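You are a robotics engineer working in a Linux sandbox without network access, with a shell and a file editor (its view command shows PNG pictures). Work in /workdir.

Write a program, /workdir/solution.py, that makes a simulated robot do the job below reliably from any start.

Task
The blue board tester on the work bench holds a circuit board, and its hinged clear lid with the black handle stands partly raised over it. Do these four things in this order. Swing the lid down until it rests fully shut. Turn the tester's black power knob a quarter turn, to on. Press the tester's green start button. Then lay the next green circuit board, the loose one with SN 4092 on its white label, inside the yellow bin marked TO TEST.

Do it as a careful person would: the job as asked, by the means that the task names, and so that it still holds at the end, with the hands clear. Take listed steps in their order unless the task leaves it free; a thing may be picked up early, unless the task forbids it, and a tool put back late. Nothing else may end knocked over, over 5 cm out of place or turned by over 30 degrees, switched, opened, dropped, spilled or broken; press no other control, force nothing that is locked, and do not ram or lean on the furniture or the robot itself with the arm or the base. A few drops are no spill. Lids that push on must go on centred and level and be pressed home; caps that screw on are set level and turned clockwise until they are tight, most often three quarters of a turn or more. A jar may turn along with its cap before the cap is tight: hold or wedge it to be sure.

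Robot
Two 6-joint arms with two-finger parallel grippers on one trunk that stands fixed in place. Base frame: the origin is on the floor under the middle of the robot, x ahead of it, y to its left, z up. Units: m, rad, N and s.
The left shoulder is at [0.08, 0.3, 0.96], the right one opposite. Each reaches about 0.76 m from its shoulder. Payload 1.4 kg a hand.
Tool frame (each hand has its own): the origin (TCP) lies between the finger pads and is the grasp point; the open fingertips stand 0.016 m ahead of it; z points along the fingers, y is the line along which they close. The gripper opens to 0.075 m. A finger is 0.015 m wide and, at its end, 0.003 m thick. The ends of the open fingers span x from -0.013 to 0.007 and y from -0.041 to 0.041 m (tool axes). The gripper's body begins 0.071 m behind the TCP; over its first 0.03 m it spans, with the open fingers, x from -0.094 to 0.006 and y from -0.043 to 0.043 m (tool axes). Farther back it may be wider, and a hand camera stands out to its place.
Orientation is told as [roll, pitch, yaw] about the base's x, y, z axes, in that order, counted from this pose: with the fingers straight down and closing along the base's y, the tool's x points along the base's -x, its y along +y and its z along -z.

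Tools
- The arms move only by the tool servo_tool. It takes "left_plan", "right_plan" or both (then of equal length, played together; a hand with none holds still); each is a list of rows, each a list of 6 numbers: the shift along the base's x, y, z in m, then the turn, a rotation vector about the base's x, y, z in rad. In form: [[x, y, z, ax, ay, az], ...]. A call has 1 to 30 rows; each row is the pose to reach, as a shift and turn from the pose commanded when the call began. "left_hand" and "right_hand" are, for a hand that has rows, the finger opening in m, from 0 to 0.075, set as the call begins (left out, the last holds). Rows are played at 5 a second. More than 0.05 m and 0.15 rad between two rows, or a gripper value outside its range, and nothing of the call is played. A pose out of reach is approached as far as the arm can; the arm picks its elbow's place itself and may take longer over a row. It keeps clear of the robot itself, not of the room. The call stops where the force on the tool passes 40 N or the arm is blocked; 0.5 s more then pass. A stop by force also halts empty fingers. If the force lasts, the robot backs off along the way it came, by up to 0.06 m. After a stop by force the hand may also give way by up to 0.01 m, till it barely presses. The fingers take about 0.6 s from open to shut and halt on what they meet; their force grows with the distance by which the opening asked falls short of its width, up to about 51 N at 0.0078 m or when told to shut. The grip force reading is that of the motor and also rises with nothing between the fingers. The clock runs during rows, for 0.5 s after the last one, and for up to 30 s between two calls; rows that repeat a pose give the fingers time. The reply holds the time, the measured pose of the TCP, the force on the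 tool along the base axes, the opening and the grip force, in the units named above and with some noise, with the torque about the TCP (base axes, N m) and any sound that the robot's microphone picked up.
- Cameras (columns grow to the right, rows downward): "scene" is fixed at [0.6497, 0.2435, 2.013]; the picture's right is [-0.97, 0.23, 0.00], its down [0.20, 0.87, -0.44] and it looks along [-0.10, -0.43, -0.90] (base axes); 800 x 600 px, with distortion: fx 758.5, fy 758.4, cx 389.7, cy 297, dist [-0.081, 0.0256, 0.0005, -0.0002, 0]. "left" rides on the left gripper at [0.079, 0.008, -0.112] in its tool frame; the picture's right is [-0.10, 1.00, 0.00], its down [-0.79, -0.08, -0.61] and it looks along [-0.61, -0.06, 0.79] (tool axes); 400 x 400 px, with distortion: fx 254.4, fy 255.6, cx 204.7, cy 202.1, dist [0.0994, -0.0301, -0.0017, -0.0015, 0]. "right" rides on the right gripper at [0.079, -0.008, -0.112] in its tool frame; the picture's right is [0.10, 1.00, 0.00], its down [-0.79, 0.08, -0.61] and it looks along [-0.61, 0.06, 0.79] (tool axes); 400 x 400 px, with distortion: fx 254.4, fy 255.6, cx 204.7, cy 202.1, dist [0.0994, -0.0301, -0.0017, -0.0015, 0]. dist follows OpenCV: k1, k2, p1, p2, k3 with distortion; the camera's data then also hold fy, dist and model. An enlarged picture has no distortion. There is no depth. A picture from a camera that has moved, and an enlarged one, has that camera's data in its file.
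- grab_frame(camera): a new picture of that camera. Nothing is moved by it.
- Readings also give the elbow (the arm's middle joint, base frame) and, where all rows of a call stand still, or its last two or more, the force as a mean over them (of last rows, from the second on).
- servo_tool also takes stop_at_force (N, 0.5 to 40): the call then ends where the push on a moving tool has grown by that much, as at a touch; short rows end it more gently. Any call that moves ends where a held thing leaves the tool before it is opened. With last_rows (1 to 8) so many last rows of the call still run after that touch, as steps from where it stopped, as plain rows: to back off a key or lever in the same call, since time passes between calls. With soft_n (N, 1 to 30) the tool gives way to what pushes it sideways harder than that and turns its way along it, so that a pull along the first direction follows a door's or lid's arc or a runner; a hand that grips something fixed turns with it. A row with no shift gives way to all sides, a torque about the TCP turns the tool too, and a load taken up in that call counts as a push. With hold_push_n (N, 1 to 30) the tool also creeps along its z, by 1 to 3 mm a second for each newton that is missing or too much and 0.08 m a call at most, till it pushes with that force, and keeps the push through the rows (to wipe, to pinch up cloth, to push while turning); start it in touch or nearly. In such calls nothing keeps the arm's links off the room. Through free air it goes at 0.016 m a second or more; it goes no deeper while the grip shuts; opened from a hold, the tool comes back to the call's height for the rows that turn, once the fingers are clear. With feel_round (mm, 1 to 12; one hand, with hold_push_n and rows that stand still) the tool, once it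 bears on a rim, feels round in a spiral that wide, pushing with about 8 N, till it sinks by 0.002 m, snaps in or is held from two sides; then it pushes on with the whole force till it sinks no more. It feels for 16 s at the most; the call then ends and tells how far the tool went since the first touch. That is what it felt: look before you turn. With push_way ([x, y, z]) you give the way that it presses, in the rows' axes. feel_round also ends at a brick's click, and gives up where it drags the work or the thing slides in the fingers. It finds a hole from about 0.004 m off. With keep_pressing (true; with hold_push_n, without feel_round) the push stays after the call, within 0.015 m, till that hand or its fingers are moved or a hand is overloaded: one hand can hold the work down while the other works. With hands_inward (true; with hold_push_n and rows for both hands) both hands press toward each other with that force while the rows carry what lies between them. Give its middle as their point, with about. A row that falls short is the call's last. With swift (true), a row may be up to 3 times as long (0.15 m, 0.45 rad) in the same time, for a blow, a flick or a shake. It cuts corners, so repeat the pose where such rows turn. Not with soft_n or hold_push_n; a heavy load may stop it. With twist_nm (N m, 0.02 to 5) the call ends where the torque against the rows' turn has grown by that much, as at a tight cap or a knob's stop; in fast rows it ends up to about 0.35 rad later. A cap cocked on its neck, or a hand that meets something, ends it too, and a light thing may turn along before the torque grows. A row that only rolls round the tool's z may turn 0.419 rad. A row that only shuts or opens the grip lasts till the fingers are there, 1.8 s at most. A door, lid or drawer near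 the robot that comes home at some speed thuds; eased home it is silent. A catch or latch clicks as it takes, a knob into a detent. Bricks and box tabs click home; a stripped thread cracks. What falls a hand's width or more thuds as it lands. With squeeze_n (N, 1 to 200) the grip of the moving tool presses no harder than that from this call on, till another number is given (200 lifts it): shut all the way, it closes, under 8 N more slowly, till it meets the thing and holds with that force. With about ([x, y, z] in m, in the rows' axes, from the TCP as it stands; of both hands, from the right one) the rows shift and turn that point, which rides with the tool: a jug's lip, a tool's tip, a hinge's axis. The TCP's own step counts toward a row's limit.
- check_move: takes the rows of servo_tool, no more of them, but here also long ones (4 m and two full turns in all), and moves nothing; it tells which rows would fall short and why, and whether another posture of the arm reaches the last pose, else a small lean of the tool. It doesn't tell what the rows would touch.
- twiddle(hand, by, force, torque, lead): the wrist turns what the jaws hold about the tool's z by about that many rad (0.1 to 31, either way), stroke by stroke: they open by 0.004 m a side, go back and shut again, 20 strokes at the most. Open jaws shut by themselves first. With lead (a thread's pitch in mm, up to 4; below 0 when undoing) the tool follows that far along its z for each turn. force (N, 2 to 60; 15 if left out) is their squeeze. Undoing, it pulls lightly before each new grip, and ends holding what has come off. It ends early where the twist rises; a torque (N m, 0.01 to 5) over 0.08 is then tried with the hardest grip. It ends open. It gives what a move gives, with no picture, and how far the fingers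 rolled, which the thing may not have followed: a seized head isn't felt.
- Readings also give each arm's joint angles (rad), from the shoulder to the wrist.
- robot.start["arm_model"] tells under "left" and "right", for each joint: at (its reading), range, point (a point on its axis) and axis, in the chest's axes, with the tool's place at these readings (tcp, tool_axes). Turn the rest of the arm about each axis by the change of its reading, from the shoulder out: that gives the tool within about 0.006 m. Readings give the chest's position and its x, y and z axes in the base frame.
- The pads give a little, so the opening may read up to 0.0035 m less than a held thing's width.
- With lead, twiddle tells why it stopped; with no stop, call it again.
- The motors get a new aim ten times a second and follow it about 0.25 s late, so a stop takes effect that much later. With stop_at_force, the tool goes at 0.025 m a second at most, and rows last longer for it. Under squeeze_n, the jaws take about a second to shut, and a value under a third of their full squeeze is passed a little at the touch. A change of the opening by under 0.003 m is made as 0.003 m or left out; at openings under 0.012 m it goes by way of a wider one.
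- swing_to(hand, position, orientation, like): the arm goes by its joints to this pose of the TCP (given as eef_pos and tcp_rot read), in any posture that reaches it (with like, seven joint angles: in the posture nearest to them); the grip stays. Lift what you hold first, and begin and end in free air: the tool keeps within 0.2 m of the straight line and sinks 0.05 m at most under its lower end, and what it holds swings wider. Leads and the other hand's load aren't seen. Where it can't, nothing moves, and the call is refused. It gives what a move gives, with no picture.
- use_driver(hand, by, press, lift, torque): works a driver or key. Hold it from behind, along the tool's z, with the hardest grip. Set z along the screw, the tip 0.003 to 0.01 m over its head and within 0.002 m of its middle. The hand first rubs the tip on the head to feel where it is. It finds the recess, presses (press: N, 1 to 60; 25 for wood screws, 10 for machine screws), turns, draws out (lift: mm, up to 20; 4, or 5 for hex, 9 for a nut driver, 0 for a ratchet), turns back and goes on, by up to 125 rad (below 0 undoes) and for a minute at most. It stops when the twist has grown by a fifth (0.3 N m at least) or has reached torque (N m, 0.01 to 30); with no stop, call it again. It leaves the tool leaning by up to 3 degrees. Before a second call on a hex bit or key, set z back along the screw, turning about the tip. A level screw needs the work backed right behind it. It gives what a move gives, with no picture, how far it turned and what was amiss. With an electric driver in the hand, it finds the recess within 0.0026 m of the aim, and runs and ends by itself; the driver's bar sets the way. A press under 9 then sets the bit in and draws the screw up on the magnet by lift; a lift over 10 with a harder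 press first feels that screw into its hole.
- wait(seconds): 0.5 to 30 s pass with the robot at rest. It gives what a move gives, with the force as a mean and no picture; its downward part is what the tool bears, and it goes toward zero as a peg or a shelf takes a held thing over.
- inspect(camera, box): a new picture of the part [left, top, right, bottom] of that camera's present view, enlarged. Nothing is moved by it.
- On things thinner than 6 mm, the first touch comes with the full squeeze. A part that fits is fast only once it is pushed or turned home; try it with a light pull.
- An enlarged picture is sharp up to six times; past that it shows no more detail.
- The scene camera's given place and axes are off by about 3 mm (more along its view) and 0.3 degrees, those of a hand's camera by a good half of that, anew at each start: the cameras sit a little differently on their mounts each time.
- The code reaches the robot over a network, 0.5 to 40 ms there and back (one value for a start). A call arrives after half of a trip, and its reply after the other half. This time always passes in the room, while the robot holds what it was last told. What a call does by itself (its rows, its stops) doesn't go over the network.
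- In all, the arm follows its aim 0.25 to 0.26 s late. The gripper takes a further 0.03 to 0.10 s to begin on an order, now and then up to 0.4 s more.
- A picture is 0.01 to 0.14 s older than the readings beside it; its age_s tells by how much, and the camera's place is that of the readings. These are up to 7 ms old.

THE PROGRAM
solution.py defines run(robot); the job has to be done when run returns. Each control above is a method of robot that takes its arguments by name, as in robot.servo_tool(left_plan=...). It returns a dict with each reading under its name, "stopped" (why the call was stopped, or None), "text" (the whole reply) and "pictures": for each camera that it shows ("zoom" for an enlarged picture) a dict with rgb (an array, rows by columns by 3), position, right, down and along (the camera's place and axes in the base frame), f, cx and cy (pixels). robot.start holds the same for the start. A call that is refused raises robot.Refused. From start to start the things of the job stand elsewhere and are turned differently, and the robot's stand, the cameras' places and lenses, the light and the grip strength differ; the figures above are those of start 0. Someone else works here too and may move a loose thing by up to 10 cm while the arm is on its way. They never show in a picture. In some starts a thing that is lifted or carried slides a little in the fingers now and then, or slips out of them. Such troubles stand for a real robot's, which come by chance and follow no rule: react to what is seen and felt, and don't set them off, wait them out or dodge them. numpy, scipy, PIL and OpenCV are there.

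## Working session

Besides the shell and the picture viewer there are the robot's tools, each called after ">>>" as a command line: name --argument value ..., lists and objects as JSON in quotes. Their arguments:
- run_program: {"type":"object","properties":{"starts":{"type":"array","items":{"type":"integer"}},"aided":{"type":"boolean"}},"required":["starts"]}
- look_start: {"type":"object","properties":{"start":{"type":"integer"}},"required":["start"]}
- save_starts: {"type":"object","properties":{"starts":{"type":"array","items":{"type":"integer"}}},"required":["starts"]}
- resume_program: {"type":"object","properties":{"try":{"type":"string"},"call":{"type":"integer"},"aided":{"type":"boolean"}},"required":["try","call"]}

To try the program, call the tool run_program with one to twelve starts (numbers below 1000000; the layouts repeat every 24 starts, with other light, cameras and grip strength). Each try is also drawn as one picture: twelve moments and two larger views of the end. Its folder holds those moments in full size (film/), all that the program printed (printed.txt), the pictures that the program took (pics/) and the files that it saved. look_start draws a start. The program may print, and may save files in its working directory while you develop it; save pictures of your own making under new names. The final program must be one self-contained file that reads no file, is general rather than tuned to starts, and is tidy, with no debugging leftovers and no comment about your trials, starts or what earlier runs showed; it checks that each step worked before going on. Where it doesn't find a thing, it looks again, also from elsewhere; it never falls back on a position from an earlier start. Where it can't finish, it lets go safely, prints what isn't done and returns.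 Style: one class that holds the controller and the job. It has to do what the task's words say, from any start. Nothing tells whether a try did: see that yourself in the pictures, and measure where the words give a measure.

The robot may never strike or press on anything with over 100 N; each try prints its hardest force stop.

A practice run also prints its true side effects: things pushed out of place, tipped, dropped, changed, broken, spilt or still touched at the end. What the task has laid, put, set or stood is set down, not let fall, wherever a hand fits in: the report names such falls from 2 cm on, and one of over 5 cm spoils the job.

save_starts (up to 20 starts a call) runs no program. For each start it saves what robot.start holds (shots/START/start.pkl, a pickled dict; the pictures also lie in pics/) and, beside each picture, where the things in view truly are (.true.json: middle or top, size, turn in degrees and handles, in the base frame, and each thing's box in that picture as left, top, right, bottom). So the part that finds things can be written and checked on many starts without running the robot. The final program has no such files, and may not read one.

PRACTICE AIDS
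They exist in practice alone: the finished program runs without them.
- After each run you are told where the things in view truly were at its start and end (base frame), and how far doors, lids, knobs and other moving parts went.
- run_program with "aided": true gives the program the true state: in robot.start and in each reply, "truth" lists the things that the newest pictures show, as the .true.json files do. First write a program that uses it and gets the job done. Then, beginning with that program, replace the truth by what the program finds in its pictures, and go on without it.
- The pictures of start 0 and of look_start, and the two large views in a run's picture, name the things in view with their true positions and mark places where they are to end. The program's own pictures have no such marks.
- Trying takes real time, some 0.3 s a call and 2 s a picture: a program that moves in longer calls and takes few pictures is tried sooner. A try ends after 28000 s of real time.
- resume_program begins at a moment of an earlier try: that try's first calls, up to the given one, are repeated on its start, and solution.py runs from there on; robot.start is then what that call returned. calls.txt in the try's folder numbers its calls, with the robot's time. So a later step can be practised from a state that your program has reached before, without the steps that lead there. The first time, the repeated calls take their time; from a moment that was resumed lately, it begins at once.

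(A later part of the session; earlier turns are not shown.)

```bash
cd /workdir; ls; ls dev; wc -l dev/main.py; ls runs | tail -30
```

```text
dev
pics
runs
shots
solution.py
start0
ba_poses.pkl
base.py
base2.py
build.sh
ed.py
hook.py
inj.sh
inject.py
kin.py
lib.py
m.png
m2.png
main.py
main_010.py
main_016.py
main_019.py
main_020.py
mont.py
off.py
ov.py
ov0.png
ov1.png
ov2.png
ov2.py
ov3.png
p1.py
p2.py
p3.py
p4.py
summ.py
t1.py
t2.py
t3.py
t4.py
t5.py
t6.py
t7.py
t8.py
v1.py
v10.py
v2.py
v3.py
v4.py
v5.py
v6.py
v7.py
v8.py
v9.py
vis.py
1066 dev/main.py
018_start2
018_start20
018_start3
019_start34
019_start35
019_start36
019_start38
019_start39
019_start40
019_start41
019_start42
019_start45
019_start46
019_start48
019_start49
020_start10094
020_start1011
020_start11209
020_start12322
020_start2203
020_start3307
020_start4421
020_start5532
020_start6647
020_start7758
020_start8864
020_start9975
021_start11209
021_start12322
021_start5532
```

```bash
cd /workdir; sed -n 1,420p dev/main.py
```

```text
"""Shut the tester's lid, switch it on, start it, and lay the loose board in the yellow bin.

Things are found by fitting edge models to the pictures: first in the scene camera, then in the
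camera of the working hand, which also tells how far that hand truly lies from its readings.
Poses are 4 x 4 matrices. Lengths are in m, and angles in degrees except for the joints.
"""
from contextlib import suppress
from itertools import product

import cv2
import numpy as np
from scipy.ndimage import map_coordinates, maximum_filter
from scipy.optimize import least_squares
from scipy.spatial.transform import Rotation

HANDS = ("left", "right")
JOINTS = [0, 1, 3, 4, 5, 6]                       # the entries of the readings that are real joints
SLACK = np.array([5, 13, 14, 10, 8, 6]) * 1e-3    # how far each joint trails its command, in rad
STIFFNESS = np.array([80, 80, 80, 10, 10, 10])    # of the joints, in N m per rad
FINGERS_DOWN = np.diag([-1.0, 1.0, -1.0])
TIP_CORNERS = np.array([[0.007, 0, 0.016], [-0.005, 0, 0.016]])    # tool frame
BENCH_GUESS = 0.88                                # where the search begins; the height is measured

# The tester, from the middle of its top plate, with x toward the hinge.
TESTER_HEIGHT = 0.075
HINGE = np.array([0.135, 0, 0.041])
HANDLE = np.array([-0.179, 0, 0.039])             # middle of the bar, from the hinge
HANDLE_RADIUS = 0.0065
KNOB = np.array([-0.113, -0.09, 0])
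KNOB_TOP = 0.026
FIN_WIDTH = 0.011
BUTTON = np.array([-0.115, 0.09, 0.011])

# The board and the bin, from the middle of their undersides.
BOARD_OUTLINE = np.array([[-29, -46], [29, -46], [29, 14], [10, 14], [10, 46], [-29, 46]]) * 1e-3
CONNECTOR = np.array([-0.0095, 0.035, 0])
CONNECTOR_SIZE = np.array([0.035, 0.018, 0.0132])
BIN_SIZE = np.array([0.16, 0.115, 0.06])
BIN_WALL = 0.003
BIN_FLOOR = 0.004
OPENING = 0.022                                   # how much wider than the connector the hand opens
CARRY_HEIGHT = 0.08

PALE, BRIGHT, GREEN, YELLOW = range(4)            # the channels that a picture is split into
UNFIT = 10.0                                      # the cost from which a pose is not used


class TesterJob:
    """The controller of both arms, and the job."""

    def __init__(self, robot):
        self.robot = robot
        self.now = robot.start
        self.scene = robot.start["pictures"]["scene"]
        self.random = np.random.default_rng(0)
        self.chains = {hand: self.chain(robot.start["arm_model"][hand]) for hand in HANDS}
        self.models = self.edge_models()
        self.command = {hand: self.reading(hand) for hand in HANDS}
        self.joints = {hand: self.measured_joints(hand) for hand in HANDS}
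        self.lag = {hand: np.zeros(6) for hand in HANDS}
        self.slack = {hand: np.array([-SLACK, SLACK]) for hand in HANDS}
        self.error = {hand: np.eye(4) for hand in HANDS}
        self.load = dict.fromkeys(HANDS)
        self.width = 0.0
        self.taken_at = None
        self.parked = dict.fromkeys(HANDS)
        self.clicked = False
        self.bench = BENCH_GUESS
        self.things = {}
        self.lid_angle = self.knob_angle = 0.0
        self.knob_grip = 0.0115
        self.display = self.idle_display = None
        self.latched = self.pressed = False

    # ---------------------------------------------------------------- geometry

    @staticmethod
    def frame(position=(0, 0, 0), rotation=np.eye(3)):
        position, rotation = np.asarray(position, float), np.asarray(rotation, float)
        pose = np.zeros(np.broadcast_shapes(position.shape[:-1], rotation.shape[:-2]) + (4, 4))
        pose[..., :3, :3], pose[..., :3, 3], pose[..., 3, 3] = rotation, position, 1
        return pose

    @staticmethod
    def turn(axes, *angles):
        """Rotation matrices for turns about the named, moving axes; the angles broadcast."""
        angles = np.stack(np.broadcast_arrays(*angles), -1)
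        turns = Rotation.from_euler(axes, angles.reshape(-1, len(axes)), degrees=True)
        return turns.as_matrix().reshape(angles.shape[:-1] + (3, 3))

    @staticmethod
    def carry(poses, points):
        """Points given in the frames of the poses, told in the outer frame."""
        return points @ np.swapaxes(poses[..., :3, :3], -1, -2) + poses[..., None, :3, 3]

    @staticmethod
    def options(*values):
        """Every combination of the values, as one array for each of them."""
        return np.array(list(product(*values)), float).T

    @staticmethod
    def yaw(pose):
        return np.degrees(np.arctan2(pose[1, 0] - pose[0, 1], pose[0, 0] + pose[1, 1]))

    def raised(self, poses, height):
        return self.frame(np.multiply.outer(height, [0, 0, 1])) @ poses

    def tool_at(self, place, point, rotation):
        """The pose with this rotation that brings a point of the tool to a place."""
        return self.frame(place - rotation @ point, rotation)

    def pinch(self, place, rotation, width):
        """The pose that centres the pads over a place and has the lowest tip at its height."""
        pose = self.tool_at(place, [-0.001, 0, 0.01], rotation)
        tips = self.carry(pose, TIP_CORNERS)[..., 2].min(-1) - width / 2 * abs(rotation[..., 2, 1])
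        return self.raised(pose, place[2] - tips)

    def lid_pose(self, angle):
        return self.things["tester"] @ self.frame(HINGE, self.turn("Y", angle))

    # -------------------------------------------------------------- kinematics

    def chain(self, model):
        """An arm's joints as twists in the base frame, with its tool's pose and its limits."""
        chest = self.frame(self.now["chest position"], np.transpose(self.now["chest axes"]))
        points = self.carry(chest, np.array(model["point"])[JOINTS])
        axes = np.array(model["axis"])[JOINTS] @ chest[:3, :3].T
        axes /= np.linalg.norm(axes, axis=1, keepdims=True)
        twists = np.zeros((6, 4, 4))
        twists[:, :3, :3] = np.cross(np.eye(3), axes[:, None])
        twists[:, :3, 3] = np.cross(points, axes)
        tool = Rotation.from_matrix(np.transpose(model["tool_axes"])).as_matrix()
        low, high = np.array(model["range"])[JOINTS].T + [[0.05], [-0.05]]
        low[2] = 0.35                             # keeps the elbow short of straight
        return dict(points=points, axes=axes, twists=twists, low=low, high=high,
                    tool=chest @ self.frame(model["tcp"], tool), at=np.array(model["at"])[JOINTS])

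    def forward(self, hand, joints):
        """The tool's poses at rows of joint angles, and their Jacobians."""
        chain = self.chains[hand]
        poses, axes, points = np.tile(np.eye(4), (len(joints), 1, 1)), [], []
        for index, twist in enumerate(chain["twists"]):
            axes.append(poses[:, :3, :3] @ chain["axes"][index])
            points.append(poses[:, :3, :3] @ chain["points"][index] + poses[:, :3, 3])
            angle = (joints[:, index] - chain["at"][index])[:, None, None]
            poses = poses + poses @ (np.sin(angle) * twist + (1 - np.cos(angle)) * (twist @ twist))
        poses, axes, points = poses @ chain["tool"], np.stack(axes, 1), np.stack(points, 1)
        return poses, np.concatenate([np.cross(axes, poses[:, None, :3, 3] - points), axes], 2)

    def inverse(self, hand, poses):
        """Joint angles for true poses, and how far they miss. Position goes before rotation."""
        chain, error = self.chains[hand], self.error[hand]
        poses = np.reshape(poses, (-1, 4, 4))
        places = poses[:, :3, 3] - error[:3, 3]
        rotations = error[:3, :3].T @ poses[:, :3, :3]
        weights = np.repeat([1, 0.06], 3)
        joints = np.tile([0, 0.4, 1.4, 0.6, 1.57, 0], (len(poses), 1))
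        miss, todo = np.zeros(len(poses)), np.arange(len(poses))
        for _ in range(30):
            reached, slopes = self.forward(hand, joints[todo])
            twist = Rotation.from_matrix(rotations[todo] @ np.swapaxes(reached[:, :3, :3], 1, 2))
            rest = np.c_[places[todo] - reached[:, :3, 3], twist.as_rotvec()] * weights
            miss[todo] = np.linalg.norm(rest, axis=1)
            slopes = slopes * weights
            pull = slopes @ rest[..., None]
            free = np.where(pull[..., 0] > 0, joints[todo] < chain["high"],
                            joints[todo] > chain["low"])[..., None]
            slopes = slopes * free
            step = np.linalg.solve(slopes @ np.swapaxes(slopes, 1, 2) + 1e-4 * np.eye(6),
                                   pull * free)[..., 0]
            size = abs(step).max(1)
            step /= np.maximum(1, size / 0.5)[:, None]
            joints[todo] = np.clip(joints[todo] + step, chain["low"], chain["high"])
            todo = todo[size > 3e-4]
            if not len(todo):
                break
        return joints, miss

    def reading(self, hand):
        rotation = Rotation.from_euler("xyz", self.now[hand + "_tcp_rot"]).as_matrix()
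        return self.frame(self.now[hand + "_eef_pos"], rotation @ FINGERS_DOWN)

    def measured_joints(self, hand):
        return np.array(self.now[hand + "_joint angles"])[JOINTS]

    def corrected(self, hand, poses):
        """Where the tool truly is when the motors read these poses."""
        error = self.error[hand]
        return self.frame(poses[..., :3, 3] + error[:3, 3], error[:3, :3] @ poses[..., :3, :3])

    def tool(self, hand):
        return self.corrected(hand, self.reading(hand))

    def goal(self, hand):
        """The true pose that the hand was last sent to."""
        return self.corrected(hand, self.forward(hand, self.joints[hand][None])[0][0])

    def behind(self, hand):
        """How far each joint is short of its goal."""
        (goal,), (slopes,) = self.forward(hand, self.joints[hand][None])
        reading = self.reading(hand)
        twist = Rotation.from_matrix(goal[:3, :3] @ reading[:3, :3].T).as_rotvec()
        return np.linalg.solve(slopes @ slopes.T + 1e-5 * np.eye(6),
                               slopes @ np.r_[(goal - reading)[:3, 3], twist])

    def gap(self, hand):
        return self.now[hand + "_finger_gap"]

    def bearing(self, hand, place):
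        way = place - self.chains[hand]["points"][0]
        return np.degrees(np.arctan2(way[1], way[0]))

    # ---------------------------------------------------------------- planning

    @staticmethod
    def finger_points(gap):
        """Points on the edges of one finger."""
        z = np.linspace(-0.055, 0.016, 11)
        far = np.interp(z, [-0.05, -0.04, -0.02, 0, 0.016], [-0.095, -0.06, -0.038, -0.02, -0.005])
        thick = np.interp(z, [-0.055, -0.02, 0, 0.016], [0.031, 0.013, 0.007, 0.003])
        return np.vstack([np.c_[x, gap / 2 + y, z]
                          for x in (0 * z + 0.007, far) for y in (0 * z, thick)])

    def clearance(self, hand, poses, gap=None, load=None):
        """The room around the hand at each pose; with a gap or a load, around these too."""
        body = self.options([-0.094, -0.06, -0.03, 0.006], [-0.046, 0, 0.046], [-0.065, -0.09]).T
        camera = self.options([0.072, 0.102], [-0.025, 0.025], [-0.135, -0.105]).T
        points = np.vstack([body, camera, [[0.03, 0, -0.13], [0.05, 0, -0.125]]])
        room = self.carry(poses, points)[..., 2].min(-1) - self.bench
        if gap is not None:
            finger = self.finger_points(gap)
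            points = np.vstack([points, finger, finger * [1, -1, 1]])
        points = self.carry(poses, points)
        if load is not None:
            rim = self.edges(BOARD_OUTLINE, 0, 0, 0, 0, 0.02)[:, :3]
            rim = np.vstack([rim, np.c_[BOARD_OUTLINE, np.zeros(len(BOARD_OUTLINE))]])
            points = np.concatenate([points, self.carry(poses @ load, rim)], -2)
        for pose, half in self.obstacles():
            beyond = abs(self.carry(np.linalg.inv(pose), points)) - half
            outside = np.sqrt((np.maximum(beyond, 0) ** 2).sum(-1))
            room = np.minimum(room, (outside + np.minimum(beyond.max(-1), 0)).min(-1))
        return room

    def obstacles(self):
        """Boxes, as pose and half size: the tester's parts, its row, and the bin's walls."""
        boxes = []
        if "tester" in self.things:
            tester = self.things["tester"]
            boxes += [(tester @ self.frame([0, 0, -0.05]), [0.16, 0.14, 0.05]),
                      (tester @ self.frame([0.1, 0, -0.05]), [0.24, 1.0, 0.045]),
                      (tester @ self.frame(KNOB), [0.018, 0.018, KNOB_TOP]),
                      (tester @ self.frame(BUTTON), [0.013, 0.013, 0.002]),
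                      (self.lid_pose(self.lid_angle) @ self.frame([-0.095, 0, 0.015]),
                       [0.095, 0.105, 0.03])]
        if "bin" in self.things:
            for axis, side in product((0, 1), (-1, 1)):
                middle, half = BIN_SIZE * [0, 0, 0.5], BIN_SIZE / 2
                middle[axis], half[axis] = side * (half[axis] - BIN_WALL / 2), BIN_WALL / 2
                boxes.append((self.things["bin"] @ self.frame(middle), half))
        return boxes

    def cost(self, hand, poses, gap=None, load=None):
        """How awkward each pose is: near the joints' limits, out of reach, or short of room."""
        chain, shape = self.chains[hand], poses.shape[:-2]
        joints, miss = self.inverse(hand, poses)
        margin = np.minimum(joints - chain["low"], chain["high"] - joints)
        cost = 2 * (np.maximum(0, 1 - margin / [0.3, 0.3, 0.6, 0.3, 0.3, 0.3]) ** 2).sum(1)
        cost = (cost + 1500 * miss).reshape(shape)
        near = cost < UNFIT
        if near.any():
            load = None if load is None else np.broadcast_to(load, poses.shape)[near]
            room = self.clearance(hand, poses[near], gap, load)
            cost[near] += 5 * np.maximum(0, 1 - room / 0.025) ** 2 + UNFIT * (room < 0.004)
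        return cost

    def choose(self, paths_for, what, hands=HANDS):
        """The hand and the path that cost least; paths_for gives a hand's paths and penalties."""
        offers = []
        for hand in hands:
            paths, penalty = paths_for(hand)
            cost = self.cost(hand, paths).max(1) + penalty
            offers.append((cost.min(), hand, paths[cost.argmin()]))
        cost, hand, path = min(offers, key=lambda offer: offer[0])
        if cost > 2 * UNFIT:
            raise RuntimeError(f"the {what} is out of reach")
        return hand, path

    # ------------------------------------------------------------------ motion

    def play(self, hand, commands, **settings):
        """Send motor poses to the servo. False if the arm was stopped on the way."""
        origin = self.command[hand]
        turns = Rotation.from_matrix(commands[:, :3, :3] @ origin[:3, :3].T).as_rotvec()
        rows = np.c_[commands[:, :3, 3] - origin[:3, 3], turns]
        self.now = self.robot.servo_tool(**{hand + "_plan": rows.tolist()}, **settings)
        self.clicked |= "click" in str(self.now.get("heard"))
        self.command[hand] = commands[-1]
        if self.gap(hand) < self.width / 2:
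            self.load[hand] = None
        if self.now["stopped"]:
            self.command[hand] = self.reading(hand)
            self.joints[hand], self.lag[hand] = self.measured_joints(hand), np.zeros(6)
        return not self.now["stopped"]

    def follow(self, hand, path, pace=1.0):
        """Play a path of joint angles, easing in and out and leading each joint by its slack."""
        self.parked[hand] = None
        before, knots = self.joints[hand] - self.behind(hand), [self.joints[hand] + self.lag[hand]]
        for after in np.atleast_2d(path):
            self.lag[hand] = np.clip(self.lag[hand] + 4 * (after - before), *self.slack[hand])
            knots.append(after + self.lag[hand])
            before = after
        self.joints[hand], knots = before, np.array(knots)
        motion = (np.diff(knots, axis=0)[:, None] @ self.forward(hand, knots[1:])[1])[:, 0]
        rows = np.maximum(np.linalg.norm(motion[:, :3], axis=1) / 0.035,
                          np.linalg.norm(motion[:, 3:], axis=1) / 0.11)
        rows = np.r_[0, np.cumsum(rows / pace + 1e-6)]
        ends = np.linspace(0, rows[-1], int(rows[-1] / 19) + 2)
        for first, last in zip(ends, ends[1:]):
            phases = np.linspace(0, np.pi / 2, int(1.35 * (last - first)) + 5)
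            times = first + (last - first) * np.sin(np.r_[phases[1:], phases[-1]]) ** 2
            joints = np.stack([np.interp(times, rows, joint) for joint in knots.T], 1)
            if not self.play(hand, self.forward(hand, joints)[0]):
                return False
        return True

    def line(self, hand, pose, pace=1.0):
        """Move the tool straight to a pose."""
        start, share = self.goal(hand), np.linspace(0, 1, 9)[1:, None]
        twist = Rotation.from_matrix(pose[:3, :3] @ start[:3, :3].T).as_rotvec()
        poses = self.frame(start[:3, 3] + share * (pose - start)[:3, 3],
                           Rotation.from_rotvec(share * twist).as_matrix() @ start[:3, :3])
        return self.follow(hand, self.inverse(hand, poses)[0], pace)

    def transit(self, hand, pose):
        """Go to a pose by the joints, in as high an arch as the things on the way need."""
        share = np.linspace(0, 1, 40)[:, None]
        straight = self.joints[hand] + share * (self.inverse(hand, pose)[0] - self.joints[hand])
        arch = np.sqrt(share * (1 - share)) * [0, -2, 0, 0, 0, 0]
        paths = [straight + height * arch for height in (0, 0.1, 0.2, 0.35, 0.5)]
        rooms = []
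        for path in paths:
            poses = self.corrected(hand, self.forward(hand, path)[0])
            room = self.clearance(hand, poses, self.gap(hand), self.load[hand])
            rooms.append(min(room.min(), 0.04, min(room[0], room[-1]) - 0.005))
        if not self.follow(hand, paths[np.argmax(rooms)]):
            raise RuntimeError(self.now["stopped"])

    def settle(self, hand, tolerance=0.003):
        """In free air, learn the joints' slack from where they stopped and close in on the goal."""
        for tries_left in (2, 1, 0):
            slack = self.slack[hand] + (self.slack[hand] == self.lag[hand]) * self.behind(hand)
            self.slack[hand] = np.clip(slack, np.outer([-2.5, 0], SLACK), np.outer([0, 2.5], SLACK))
            miss = np.linalg.norm((self.goal(hand) - self.tool(hand))[:3, 3])
            if miss < tolerance or not tries_left:
                break
            self.follow(hand, self.joints[hand])

    def bear_down(self, hand, pose, force):
        """Press down at a pose with about this force, by winding up the soft joints."""
        joints = self.inverse(hand, pose)[0]
        lever = self.forward(hand, joints)[1][0, :, 2]
        return self.follow(hand, joints - force * lever / STIFFNESS, pace=0.7)

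    def grip(self, hand, gap, squeeze=200):
        self.play(hand, np.array([self.command[hand]] * 6),
                  **{hand + "_hand": gap, "squeeze_n": squeeze})

    def lift(self, hand, height):
        self.line(hand, self.raised(self.goal(hand), height))

    def park(self, hand, outward=50):
        """Draw a hand back beside its shoulder, out of the scene camera's way."""
        if self.parked[hand] == outward:
            return
        shoulder = self.chains[hand]["points"][0]
        heading = self.turn("Z", outward * np.sign(shoulder[1]))
        pose = self.frame(shoulder + heading @ [0.24, 0, 0.1], heading @ self.turn("Y", -15)
                          @ FINGERS_DOWN)
        self.transit(hand, pose)
        aim = self.command[hand]
        self.now = self.robot.swing_to(
            hand=hand, position=aim[:3, 3].tolist(),
            orientation=Rotation.from_matrix(aim[:3, :3] @ FINGERS_DOWN).as_euler("xyz").tolist(),
            like=np.insert(self.joints[hand], 2, 0).tolist())
        self.parked[hand] = outward

    def make_way(self, hand):
        self.park(HANDS[1 - HANDS.index(hand)])

    # ------------------------------------------------------------------ vision

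    @staticmethod
    def edges(corners, top, low, channel, polarity, step, closed=True):
        """Samples along the outline of a prism whose corners run counter-clockwise.

        A row holds x, y, the heights at which the outline is seen on the far and on the near
        side (nan: hidden there), its direction, the channel, and the sign of the inside in it.
        """
        corners, rows = np.array(corners, float), []
        for start, end in zip(corners, np.roll(corners, -1, 0) if closed else corners[1:]):
            length = np.linalg.norm(end - start)
            count = max(1, round(length / step))
            rows += [[*(start + (index + 0.5) / count * (end - start)), top, low,
                      *((end - start) / length), channel, polarity] for index in range(count)]
        return np.array(rows)

    def edge_models(self):
        def box(x0, x1, y0, y1):
            return [(x1, y1), (x0, y1), (x0, y0), (x1, y0)]

        edges, hidden = self.edges, np.nan
        around = np.linspace(0, 2 * np.pi, 16, endpoint=False)
        button = BUTTON[:2] + 0.011 * np.c_[np.cos(around), np.sin(around)]
        neck = [(0.01, 0.024), (0.01, 0.046), (-0.029, 0.046), (-0.029, 0.024)]
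        body = [neck[3], *BOARD_OUTLINE[:4], neck[0]]
        half_x, half_y, height = BIN_SIZE * [0.5, 0.5, 1]
        handle = edges(box(-0.183, -0.175, -0.055, 0.055), 0.0445, 0.0335, BRIGHT, -1, 0.0026)
        return dict(
            tester=np.vstack([
```

```bash
cd /workdir; sed -n 420,780p dev/main.py
```

```text
            tester=np.vstack([
                edges(box(-0.135, -0.105, -0.0425, 0.0425), 0.0003, 0.0003, PALE, 1, 0.006),
                edges(box(-0.154, 0.1, -0.134, 0.134), -0.001, -0.0035, PALE, -1, 0.012, False),
                edges(box(-0.02, 0.07, -0.07, 0.07), 0.0047, 0.0037, PALE, 1, 0.012, False),
                edges(button, BUTTON[2], 0.006, GREEN, 1, 0.005)]),
            lid=np.vstack([
                edges(box(-0.19, -0.02, 0.095, 0.105), 0.005, -0.005, BRIGHT, 1, 0.01),
                edges(box(-0.19, -0.02, -0.105, -0.095), 0.005, -0.005, BRIGHT, 1, 0.01),
                handle]),
            handle=handle,
            pointer=edges(box(0.007, 0.0175, -0.0011, 0.0011), KNOB_TOP, KNOB_TOP, BRIGHT, 1, 5e-4),
            board=np.vstack([
                edges(body, 0.0016, 0.0008, GREEN, 1, 0.005, False),
                edges(neck, hidden, 0.0008, BRIGHT, -1, 0.005, False),
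                edges(box(-0.027, 0.008, 0.026, 0.044), 0.0132, hidden, BRIGHT, -1, 0.005),
                edges(box(-0.0052, 0.0206, -0.0403, -0.0315), 0.0017, 0.0017, PALE, 1, 0.005),
                edges(box(-0.0025, 0.0079, -0.017, -0.0065), 0.0035, 0.003, BRIGHT, -1, 0.005)]),
            bin=edges(box(-half_x, half_x, -half_y, half_y), height, 0.001, YELLOW, 1, 0.01))

    def view(self, picture, hand=None):
        """A picture's camera, its colour-balanced channels and the mask of what the hand hides."""
        rgb = cv2.GaussianBlur(picture["rgb"].astype(np.float32), (0, 0), 0.6) + 12
        shares = (rgb / rgb.mean(2, keepdims=True))[::4, ::4].reshape(-1, 3)
        greyness = np.ptp(shares, axis=1)
        rgb /= np.median(shares[greyness <= max(0.25, greyness.min())], axis=0)
        (red, green, blue), total = np.moveaxis(rgb, 2, 0), rgb.sum(2)
        channels = np.stack([blue / np.median(total) / 0.11, green / np.median(total) / 0.11,
                             (green - np.maximum(red, blue)) / total / 0.04,
                             (np.minimum(red, green) - blue) / total / 0.12])
        axes = np.transpose([picture["right"], picture["down"], picture["along"]])
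        view = dict(camera=self.frame(picture["position"], axes), channels=channels, hand=hand,
                    focal=np.array([picture["f"], picture.get("fy", picture["f"])]),
                    centre=np.array([picture["cx"], picture["cy"]]),
                    lens=picture.get("dist", np.zeros(5)), mask=np.zeros(total.shape, np.uint8))
        if hand:
            tool = self.tool(hand)
            view["camera"] = tool @ np.linalg.inv(self.reading(hand)) @ view["camera"]
            finger = self.finger_points(self.gap(hand))
            parts = [finger, finger * [1, -1, 1],
                     self.options([-0.095, 0.008], [-0.055, 0.055], [-0.06, -0.09]).T]
            for part in parts:
                pixels = self.project(view, self.carry(tool, part)).astype(np.int32)
                cv2.fillConvexPoly(view["mask"], cv2.convexHull(pixels), 1)
            view["mask"] = cv2.dilate(view["mask"], np.ones((13, 13), np.uint8))
        view["mask"][:3] = view["mask"][-3:] = view["mask"][:, :3] = view["mask"][:, -3:] = 1
        return view

    def snap(self, camera):
        picture = self.robot.grab_frame(camera=camera)["pictures"][camera]
        return self.view(picture, camera if camera in HANDS else None)

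    def zoom(self, place, radius):
        """The scene camera's view of the surroundings of a place, enlarged."""
        whole = self.view(self.scene)
        middle = self.project(whole, place)
        half = radius * whole["focal"] / np.linalg.norm(place - whole["camera"][:3, 3])
        size = np.array(whole["mask"].shape[::-1])
        middle = np.clip(middle, half, size - half)
        box = np.r_[middle - half, middle + half].round().astype(int).tolist()
        return self.view(self.robot.inspect(camera="scene", box=box)["pictures"]["zoom"])

    @staticmethod
    def project(view, points):
        local = (points - view["camera"][:3, 3]) @ view["camera"][:3, :3]
        x, y = np.moveaxis(local[..., :2] / np.maximum(local[..., 2:], 1e-3), -1, 0)
        k1, k2, p1, p2, _ = view["lens"]
        square = np.minimum(x * x + y * y, 1.6)
        gain = 1 + square * (k1 + k2 * square)
        bent = np.stack([x * (gain + 2 * p1 * y + 2 * p2 * x) + p2 * square,
                         y * (gain + 2 * p2 * x + 2 * p1 * y) + p1 * square], -1)
        return np.clip(view["centre"] + view["focal"] * bent, -5000, 5000)

    @staticmethod
    def sample(view, channel, pixels):
        """A channel's values at pixels; nan where the picture doesn't show the room."""
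        height, width = view["mask"].shape
        column = np.clip(np.nan_to_num(pixels[..., 0]) + 0.5, 0, width - 1).astype(int)
        row = np.clip(np.nan_to_num(pixels[..., 1]) + 0.5, 0, height - 1).astype(int)
        return np.where(view["mask"][row, column], np.nan, view["channels"][channel, row, column])

    def outline(self, view, model, poses):
        """A model's visible points, their pixels, and the step in pixels of 1 m to their inside."""
        camera = self.carry(np.linalg.inv(poses), view["camera"][None, :3, 3])
        sight = camera[..., :2] - model[:, :2]
        near = sight[..., 0] * model[:, 5] > sight[..., 1] * model[:, 4]
        points = np.stack(np.broadcast_arrays(
            model[:, 0], model[:, 1], np.where(near, model[:, 3], model[:, 2])), -1)
        pixels = self.project(view, self.carry(poses, points))
        ahead = points + 1e-4 * np.c_[model[:, 4:6], np.zeros(len(model))]
        along = self.project(view, self.carry(poses, ahead)) - pixels
        scale = view["focal"][0] / np.linalg.norm(camera - points, axis=-1)
        scale /= np.linalg.norm(along, axis=-1) + 1e-12
        return points, pixels, along[..., ::-1] * [1, -1] * scale[..., None]

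    def contrast(self, view, model, poses, span):
        """How well the picture shows a model's edges at each pose, from -1 to 1."""
        _, pixels, inward = self.outline(view, model, poses)
        inner, outer = (self.sample(view, model[:, 6].astype(int), pixels + side * span * inward)
                        for side in (1, -1))
        return np.nan_to_num(np.clip((inner - outer) * model[:, 7], -1, 1)).mean(-1)

    def nudge(self, poses, changes, pivot):
        """Poses turned about a pivot and shifted; a change is a rotation vector and a shift."""
        turns = Rotation.from_rotvec(changes[..., :3]).as_matrix()
        return self.frame(pivot + changes[..., 3:], turns) @ self.frame(-pivot) @ poses

    def search(self, view, name):
        """The upright pose on the bench that suits a picture best, starting from colour spots."""
        channel, anchor, size = dict(tester=(GREEN, BUTTON, 0.007),
                                     board=(GREEN, np.array([0, -0.012, 0]), 0.016),
                                     bin=(YELLOW, BIN_SIZE * [0, 0, 0.5], 0.035))[name]
        cell = 0.004
        grid = np.stack(np.meshgrid(np.arange(0.25, 1.0, cell), np.arange(-0.9, 0.9, cell),
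                                    self.floor(name) + anchor[2], indexing="ij"), -1)[:, :, 0]
        colour = np.nan_to_num(self.sample(view, channel, self.project(view, grid)))
        if name == "board":
            deep = cv2.dilate((cv2.blur(colour, (3, 3)) > 2.5).astype(np.uint8), np.ones((5, 5)))
            colour *= self.on_open_bench(grid) & (deep == 0)
        colour = np.clip(colour, 0, 2)
        spots = (cv2.GaussianBlur(colour, (0, 0), size / cell)
                 - cv2.GaussianBlur(colour, (0, 0), 2.5 * size / cell))
        spots *= spots == maximum_filter(spots, 7)
        order = np.argsort(-spots, axis=None)[:16 if name == "tester" else 4]
        seeds = np.repeat(grid.reshape(-1, 3)[order], 6000 // len(order), 0)
        poses = self.tool_at(seeds, anchor, self.turn("Z", self.random.uniform(0, 360, len(seeds))))
        spread = np.array([0, 0, 0.1, size / 2, size / 2, 0])
        for span, scale in ((0.008, 1), (0.006, 0.8), (0.004, 0.4), (0.003, 0.2)):
            poses = np.resize(poses, (max(len(poses), 1000), 4, 4))
            changes = self.random.normal(size=(len(poses), 6)) * spread * scale
            poses = self.nudge(poses, changes, self.carry(poses, anchor[None])[:, 0])
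            poses = poses[np.argsort(-self.contrast(view, self.models[name], poses, span))[:20]]
        return poses[0]

    def on_open_bench(self, points):
        """Whether points lie in front of the row of the tester and the tray of other boards."""
        x, y, _ = np.moveaxis(self.carry(np.linalg.inv(self.things["tester"]), points), -1, 0)
        return (x > -0.44) & (x < np.where(abs(y) < 0.14, -0.16, -0.125))

    def refine(self, view, model, guess, pivot, doubt):
        """Fit a model near a guess. Gives the pose and the shares of its edges seen and matched."""
        changes = np.zeros((1, 6))
        for span, scale in ((0.006, 1), (0.005, 0.5), (0.004, 0.3), (0.003, 0.2), (0.002, 0.1)):
            changes = np.resize(changes, (800, 6))
            changes[12:] += self.random.normal(size=(788, 6)) * doubt * scale
            score = self.contrast(view, model, self.nudge(guess, changes, pivot), span)
            changes = changes[np.argsort(0.004 * ((changes / doubt) ** 2).sum(1) - score)[:12]]
        change = changes[0]
        for reach in (6, 4, 3, 2):
            points, normals, found = self.nearest_edges(
                view, model, self.nudge(guess, change, pivot), reach)

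            def misfit(change):
                pixels = self.project(view, self.carry(self.nudge(guess, change, pivot), points))
                off = ((pixels - found) * normals).sum(1)
                return np.r_[np.arctan(off / (reach / 2)) * reach / 2, change / doubt]

            change = least_squares(misfit, change, x_scale=doubt).x
        pose = self.nudge(guess, change, pivot)
        seen = np.isfinite(self.sample(view, 0, self.outline(view, model, pose)[1]))
        points, _, found = self.nearest_edges(view, model, pose, 3)
        off = np.linalg.norm(self.project(view, self.carry(pose, points)) - found, axis=1)
        scale = view["focal"][0] / np.linalg.norm((pose - view["camera"])[:3, 3])
        return pose, seen.mean(), (off < max(1.2, 0.0012 * scale)).sum() / max(seen.sum(), 1)

    def nearest_edges(self, view, model, pose, reach):
        """A model's points that have a clear edge within reach, their normals, and those edges."""
        points, pixels, inward = self.outline(view, model, pose)
        seen = np.isfinite(self.sample(view, 0, pixels))
        model, points, pixels, inward = model[seen], points[seen], pixels[seen], inward[seen]
        normals = inward / (np.linalg.norm(inward, axis=1, keepdims=True) + 1e-9)
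        steps = np.arange(-reach - 1.5, reach + 1.6, 0.5)
        strips = (pixels[:, None, None] + steps[:, None, None] * normals[:, None, None]
                  + np.array([[-1], [0], [1]]) * (normals[:, ::-1] * [1, -1])[:, None, None])
        channel = np.broadcast_to(model[:, 6, None, None], strips.shape[:3])
        values = map_coordinates(view["channels"], [channel, strips[..., 1], strips[..., 0]],
                                 order=1, mode="nearest").mean(2)
        slopes, steps = (values[:, 4:] - values[:, :-4]) * model[:, 7:], steps[2:-2]
        best = np.clip((slopes * np.exp(-0.5 * (steps / reach) ** 2)).argmax(1), 1, len(steps) - 2)
        before, peak, after = (slopes[np.arange(len(best)), best + side] for side in (-1, 0, 1))
        bend = np.minimum(before - 2 * peak + after, -1e-6)
        between = np.clip(0.5 * (before - after) / bend, -1, 1)
        found, clear = pixels + (steps[best] + 0.5 * between)[:, None] * normals, peak > 0.15
        return points[clear], normals[clear], found[clear]

    def floor(self, name):
        return self.bench + (TESTER_HEIGHT if name == "tester" else 0)

    def in_bin(self, points, margin=0.0):
        """Which points lie over the floor of the bin."""
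        local = self.carry(np.linalg.inv(self.things["bin"]), points)
        return (abs(local[..., :2]) < BIN_SIZE[:2] / 2 + margin).all(-1)

    def upright(self, name, pose):
        """The pose levelled and set on what carries the thing."""
        height = self.floor(name)
        if name == "board" and self.in_bin(pose[None, :3, 3])[0]:
            height += BIN_FLOOR
        return self.frame([*pose[:2, 3], height], self.turn("Z", self.yaw(pose)))

    def mask_bin(self, view, place):
        """Mask the bin in a view from above; for a place inside it, only its near walls."""
        corners = self.options((-0.5, 0.5), (-0.5, 0.5), (0, 1)).T * BIN_SIZE
        pixels = self.project(view, self.carry(self.things["bin"], corners)).astype(np.int32)
        walls = cv2.fillConvexPoly(np.zeros_like(view["mask"]), cv2.convexHull(pixels), 1)
        if self.in_bin(place[None])[0]:
            cv2.fillConvexPoly(walls, cv2.convexHull(pixels[corners[:, 2] > 0]), 0)
        view["mask"] |= cv2.dilate(walls, np.ones((15, 15), np.uint8))

    def note(self, name, pose):
        """Take down where a thing stands. False for a board in the tester or in the tray."""
        if name == "board" and not self.on_open_bench(pose[None, :3, 3])[0]:
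            return False
        self.things[name] = self.upright(name, pose)
        return True

    def spot(self, name, guess=None):
        """Look for a thing with the scene camera, anywhere or near a guess. True if found."""
        spread = 0.004 if guess is None else 0.02
        if guess is None:
            guess = self.upright(name, self.search(self.snap("scene"), name))
        view = self.zoom(guess[:3, 3], dict(tester=0.21, board=0.09, bin=0.15)[name])
        if name == "board":
            self.mask_bin(view, guess[:3, 3])
        doubt = np.array([0.003, 0.003, 0.03, spread, spread, 0.01 if name == "tester" else 0.002])
        pose, seen, matched = self.refine(view, self.models[name], guess, guess[:3, 3], doubt)
        if seen < (0.3 if name == "board" else 0.5) or matched < 0.55:
            return False
        if name == "tester":
            self.bench = pose[2, 3] - TESTER_HEIGHT
        return self.note(name, pose)

    def sight(self, hand, name, anywhere=False):
        """The pose at which a hand's camera sees a thing, or None. With anywhere, it searches."""
        view, tcp = self.snap(hand), self.tool(hand)[:3, 3]
        guesses = [self.things[name]] if name in self.things else []
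        guesses += [self.upright(name, self.search(view, name))] if anywhere else []
        doubt = np.array([0.04, 0.04, 0.04, 0.007, 0.007, 0.006])
        fits = [self.refine(view, self.models[name], guess, tcp, doubt) for guess in guesses]
        pose, seen, matched = max(fits, key=lambda fit: fit[1] * fit[2] ** 2)
        return pose if seen > 0.2 and matched > (0.5 if name == "board" else 0.65) else None

    def take_bearings(self, hand, name, leeway):
        """Correct a hand's pose by a known thing. False unless that is seen within the leeway."""
        pose, tool = self.sight(hand, name, anywhere=name == "board"), self.tool(hand)
        if pose is None:
            return False
        truly, reading = self.things[name] @ np.linalg.inv(pose) @ tool, self.reading(hand)
        if np.linalg.norm((truly - tool)[:2, 3]) > leeway or abs(truly - tool)[:3, :3].max() > 0.17:
            return False
        self.error[hand] = self.frame((truly - reading)[:3, 3], truly[:3, :3] @ reading[:3, :3].T)
        return True

    def find(self, name):
        """Find a thing with the arms out of the way; failing that, from the hands' cameras."""
        for outward in (50, 85):
            for hand in HANDS:
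                self.park(hand, outward)
            if self.spot(name):
                return
        for hand, heading in product(HANDS, (0, -40, -20, 25)):
            self.make_way(hand)
            shoulder = self.chains[hand]["points"][0]
            way = self.turn("Z", heading * np.sign(shoulder[1]))
            place = shoulder * [1, 1, 0] + way @ [0.46, 0, self.bench + 0.2]
            self.transit(hand, self.frame(place, way @ self.turn("Y", -25) @ FINGERS_DOWN))
            pose = self.sight(hand, name, anywhere=True)
            if pose is not None and self.note(name, pose):
                self.park(hand)
                self.spot(name, self.things[name])
                return
        raise RuntimeError(f"the {name} was not found")

    def best_angle(self, views, name, angles, poses, spans):
        """The angle at which a part suits the views best; the poses' last axis runs over them."""
        score = sum(self.contrast(view, self.models[name], poses, span)
                    for view in views for span in spans)
        return angles[np.argmax(score) % len(angles)]

    def read_panel(self):
        """Measure the knob's angle, and take down which parts of the display are dark."""
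        tester = self.things["tester"]
        view = self.zoom(self.carry(tester, KNOB[None] * [1, 0.3, 1])[0], 0.11)
        angles, steps = np.arange(-6.0, 97, 2), np.linspace(-0.003, 0.003, 9)
        places = KNOB + self.options(steps, steps, [0]).T[:, None]
        poses = tester @ self.frame(places, self.turn("Z", -angles))
        self.knob_angle = self.best_angle([view], "pointer", angles, poses, (0.0003, 0.0006, 0.001))
        screen = self.options(np.linspace(-0.131, -0.109, 20), np.linspace(-0.039, 0.039, 70), [0])
        light = self.sample(view, BRIGHT, self.project(view, self.carry(tester, screen.T)))
        self.display = light < 0.7 * np.nanpercentile(light, 80)

    # -------------------------------------------------------------- the tester

    def stand_by(self, hand):
        """Hold a hand in front of the tester, where both cameras see it, and take its bearings."""
        if self.parked[hand] == "tester":
            return
        self.make_way(hand)
        tester = self.things["tester"]
        heading = self.turn("Z", self.bearing(hand, tester[:3, 3]))
        for back, height, lean in ((0.27, 0.11, 60), (0.24, 0.15, 45), (0.31, 0.08, 65)):
            pose = self.frame(tester[:3, 3] + heading @ [-back, 0, height],
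                              heading @ self.turn("Y", -lean) @ FINGERS_DOWN)
            self.transit(hand, pose)
            if self.take_bearings(hand, "tester", 0.03):
                break
        self.parked[hand] = "tester"

    def lid_paths(self, hand):
        """Arcs on which the straight edges of the shut fingers bear on the handle from above."""
        first, last, side, overlap = self.options((95, 100, 105, 110), (70, 80, 90),
                                                  (-0.035, 0, 0.035), (0.024, 0.018, 0.012))
        angles = np.r_[self.lid_angle, np.linspace(self.lid_angle, -5, 12)]
        share = np.clip(angles / max(self.lid_angle, 30), 0, 1)
        places = self.carry(self.lid_pose(angles), HANDLE + np.outer(side, [0, 1, 0]))
        rotations = self.turn("ZY", self.bearing(hand, places[0, 0]),
                              -last[:, None] - np.outer(first - last, share)) @ FINGERS_DOWN
        paths = self.tool_at(np.swapaxes(places, 0, 1), TIP_CORNERS[0], rotations)
        beyond = 0.024 + np.outer(overlap - 0.024, share)
        paths = paths @ self.frame(np.multiply.outer(beyond, [0, 0, 1]) - [HANDLE_RADIUS, 0, 0])
        paths[:, 0] = self.raised(paths[:, 0], 0.025)
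        return paths, (first + last - 165) / 30 + 20 * abs(side) + 400 * (0.024 - overlap)

    def lid_is_shut(self):
        """Measure the lid's angle. Its last few degrees show only from the front, at its handle."""
        def measure(views, name, limit):
            angles = np.arange(-2, limit, 0.5)
            return self.best_angle(views, name, angles, self.lid_pose(angles), (0.002, 0.004))

        fronts = [self.snap(hand) for hand in HANDS if self.parked[hand] == "tester"]
        angle = measure([self.zoom(self.things["tester"][:3, 3], 0.21)] + fronts, "lid", 100)
        if fronts and angle < 12:
            angle = measure(fronts, "handle", 12)
        self.lid_angle = 0.0 if angle < (8 if self.latched else 1.5) else angle
        return self.lid_angle == 0 and bool(fronts)

    def shut_lid(self, attempt):
        hand, _ = self.choose(self.lid_paths, "lid")
        self.grip(hand, 0)
        self.stand_by(hand)
        if self.lid_is_shut():
            return
        hand, path = self.choose(self.lid_paths, "lid", [hand])
        self.transit(hand, path[0] @ self.frame([-0.01, 0, -0.07]))
        self.line(hand, path[0])
        self.clicked = False
        self.follow(hand, self.inverse(hand, path)[0], pace=0.3)
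        if not self.clicked:
            self.line(hand, self.raised(path[-1], -0.01 * (attempt + 1)), pace=0.3)
        self.latched |= self.clicked
        self.line(hand, self.raised(path[-1], 0.05))
        self.line(hand, self.goal(hand) @ self.frame([0, 0, -0.08]))
        self.lid_angle = 0.0
        self.stand_by(hand)

    def knob_paths(self, hand):
        """Paths that hold the knob's fin between the pads from where it stands to past its stop."""
        first, last, tilt = self.options((40, 47, 54), (-10, 5, 20, 35), (0, 10, 20, 27, 31, 35))
        angles = np.linspace(self.knob_angle, 104, 14)
        share = np.clip(angles / 90, 0, 1)
        rotations = self.turn("ZXY", -angles, np.outer(tilt, np.sin(share * np.pi / 2)),
                              -first[:, None] - np.outer(last - first, share))
```

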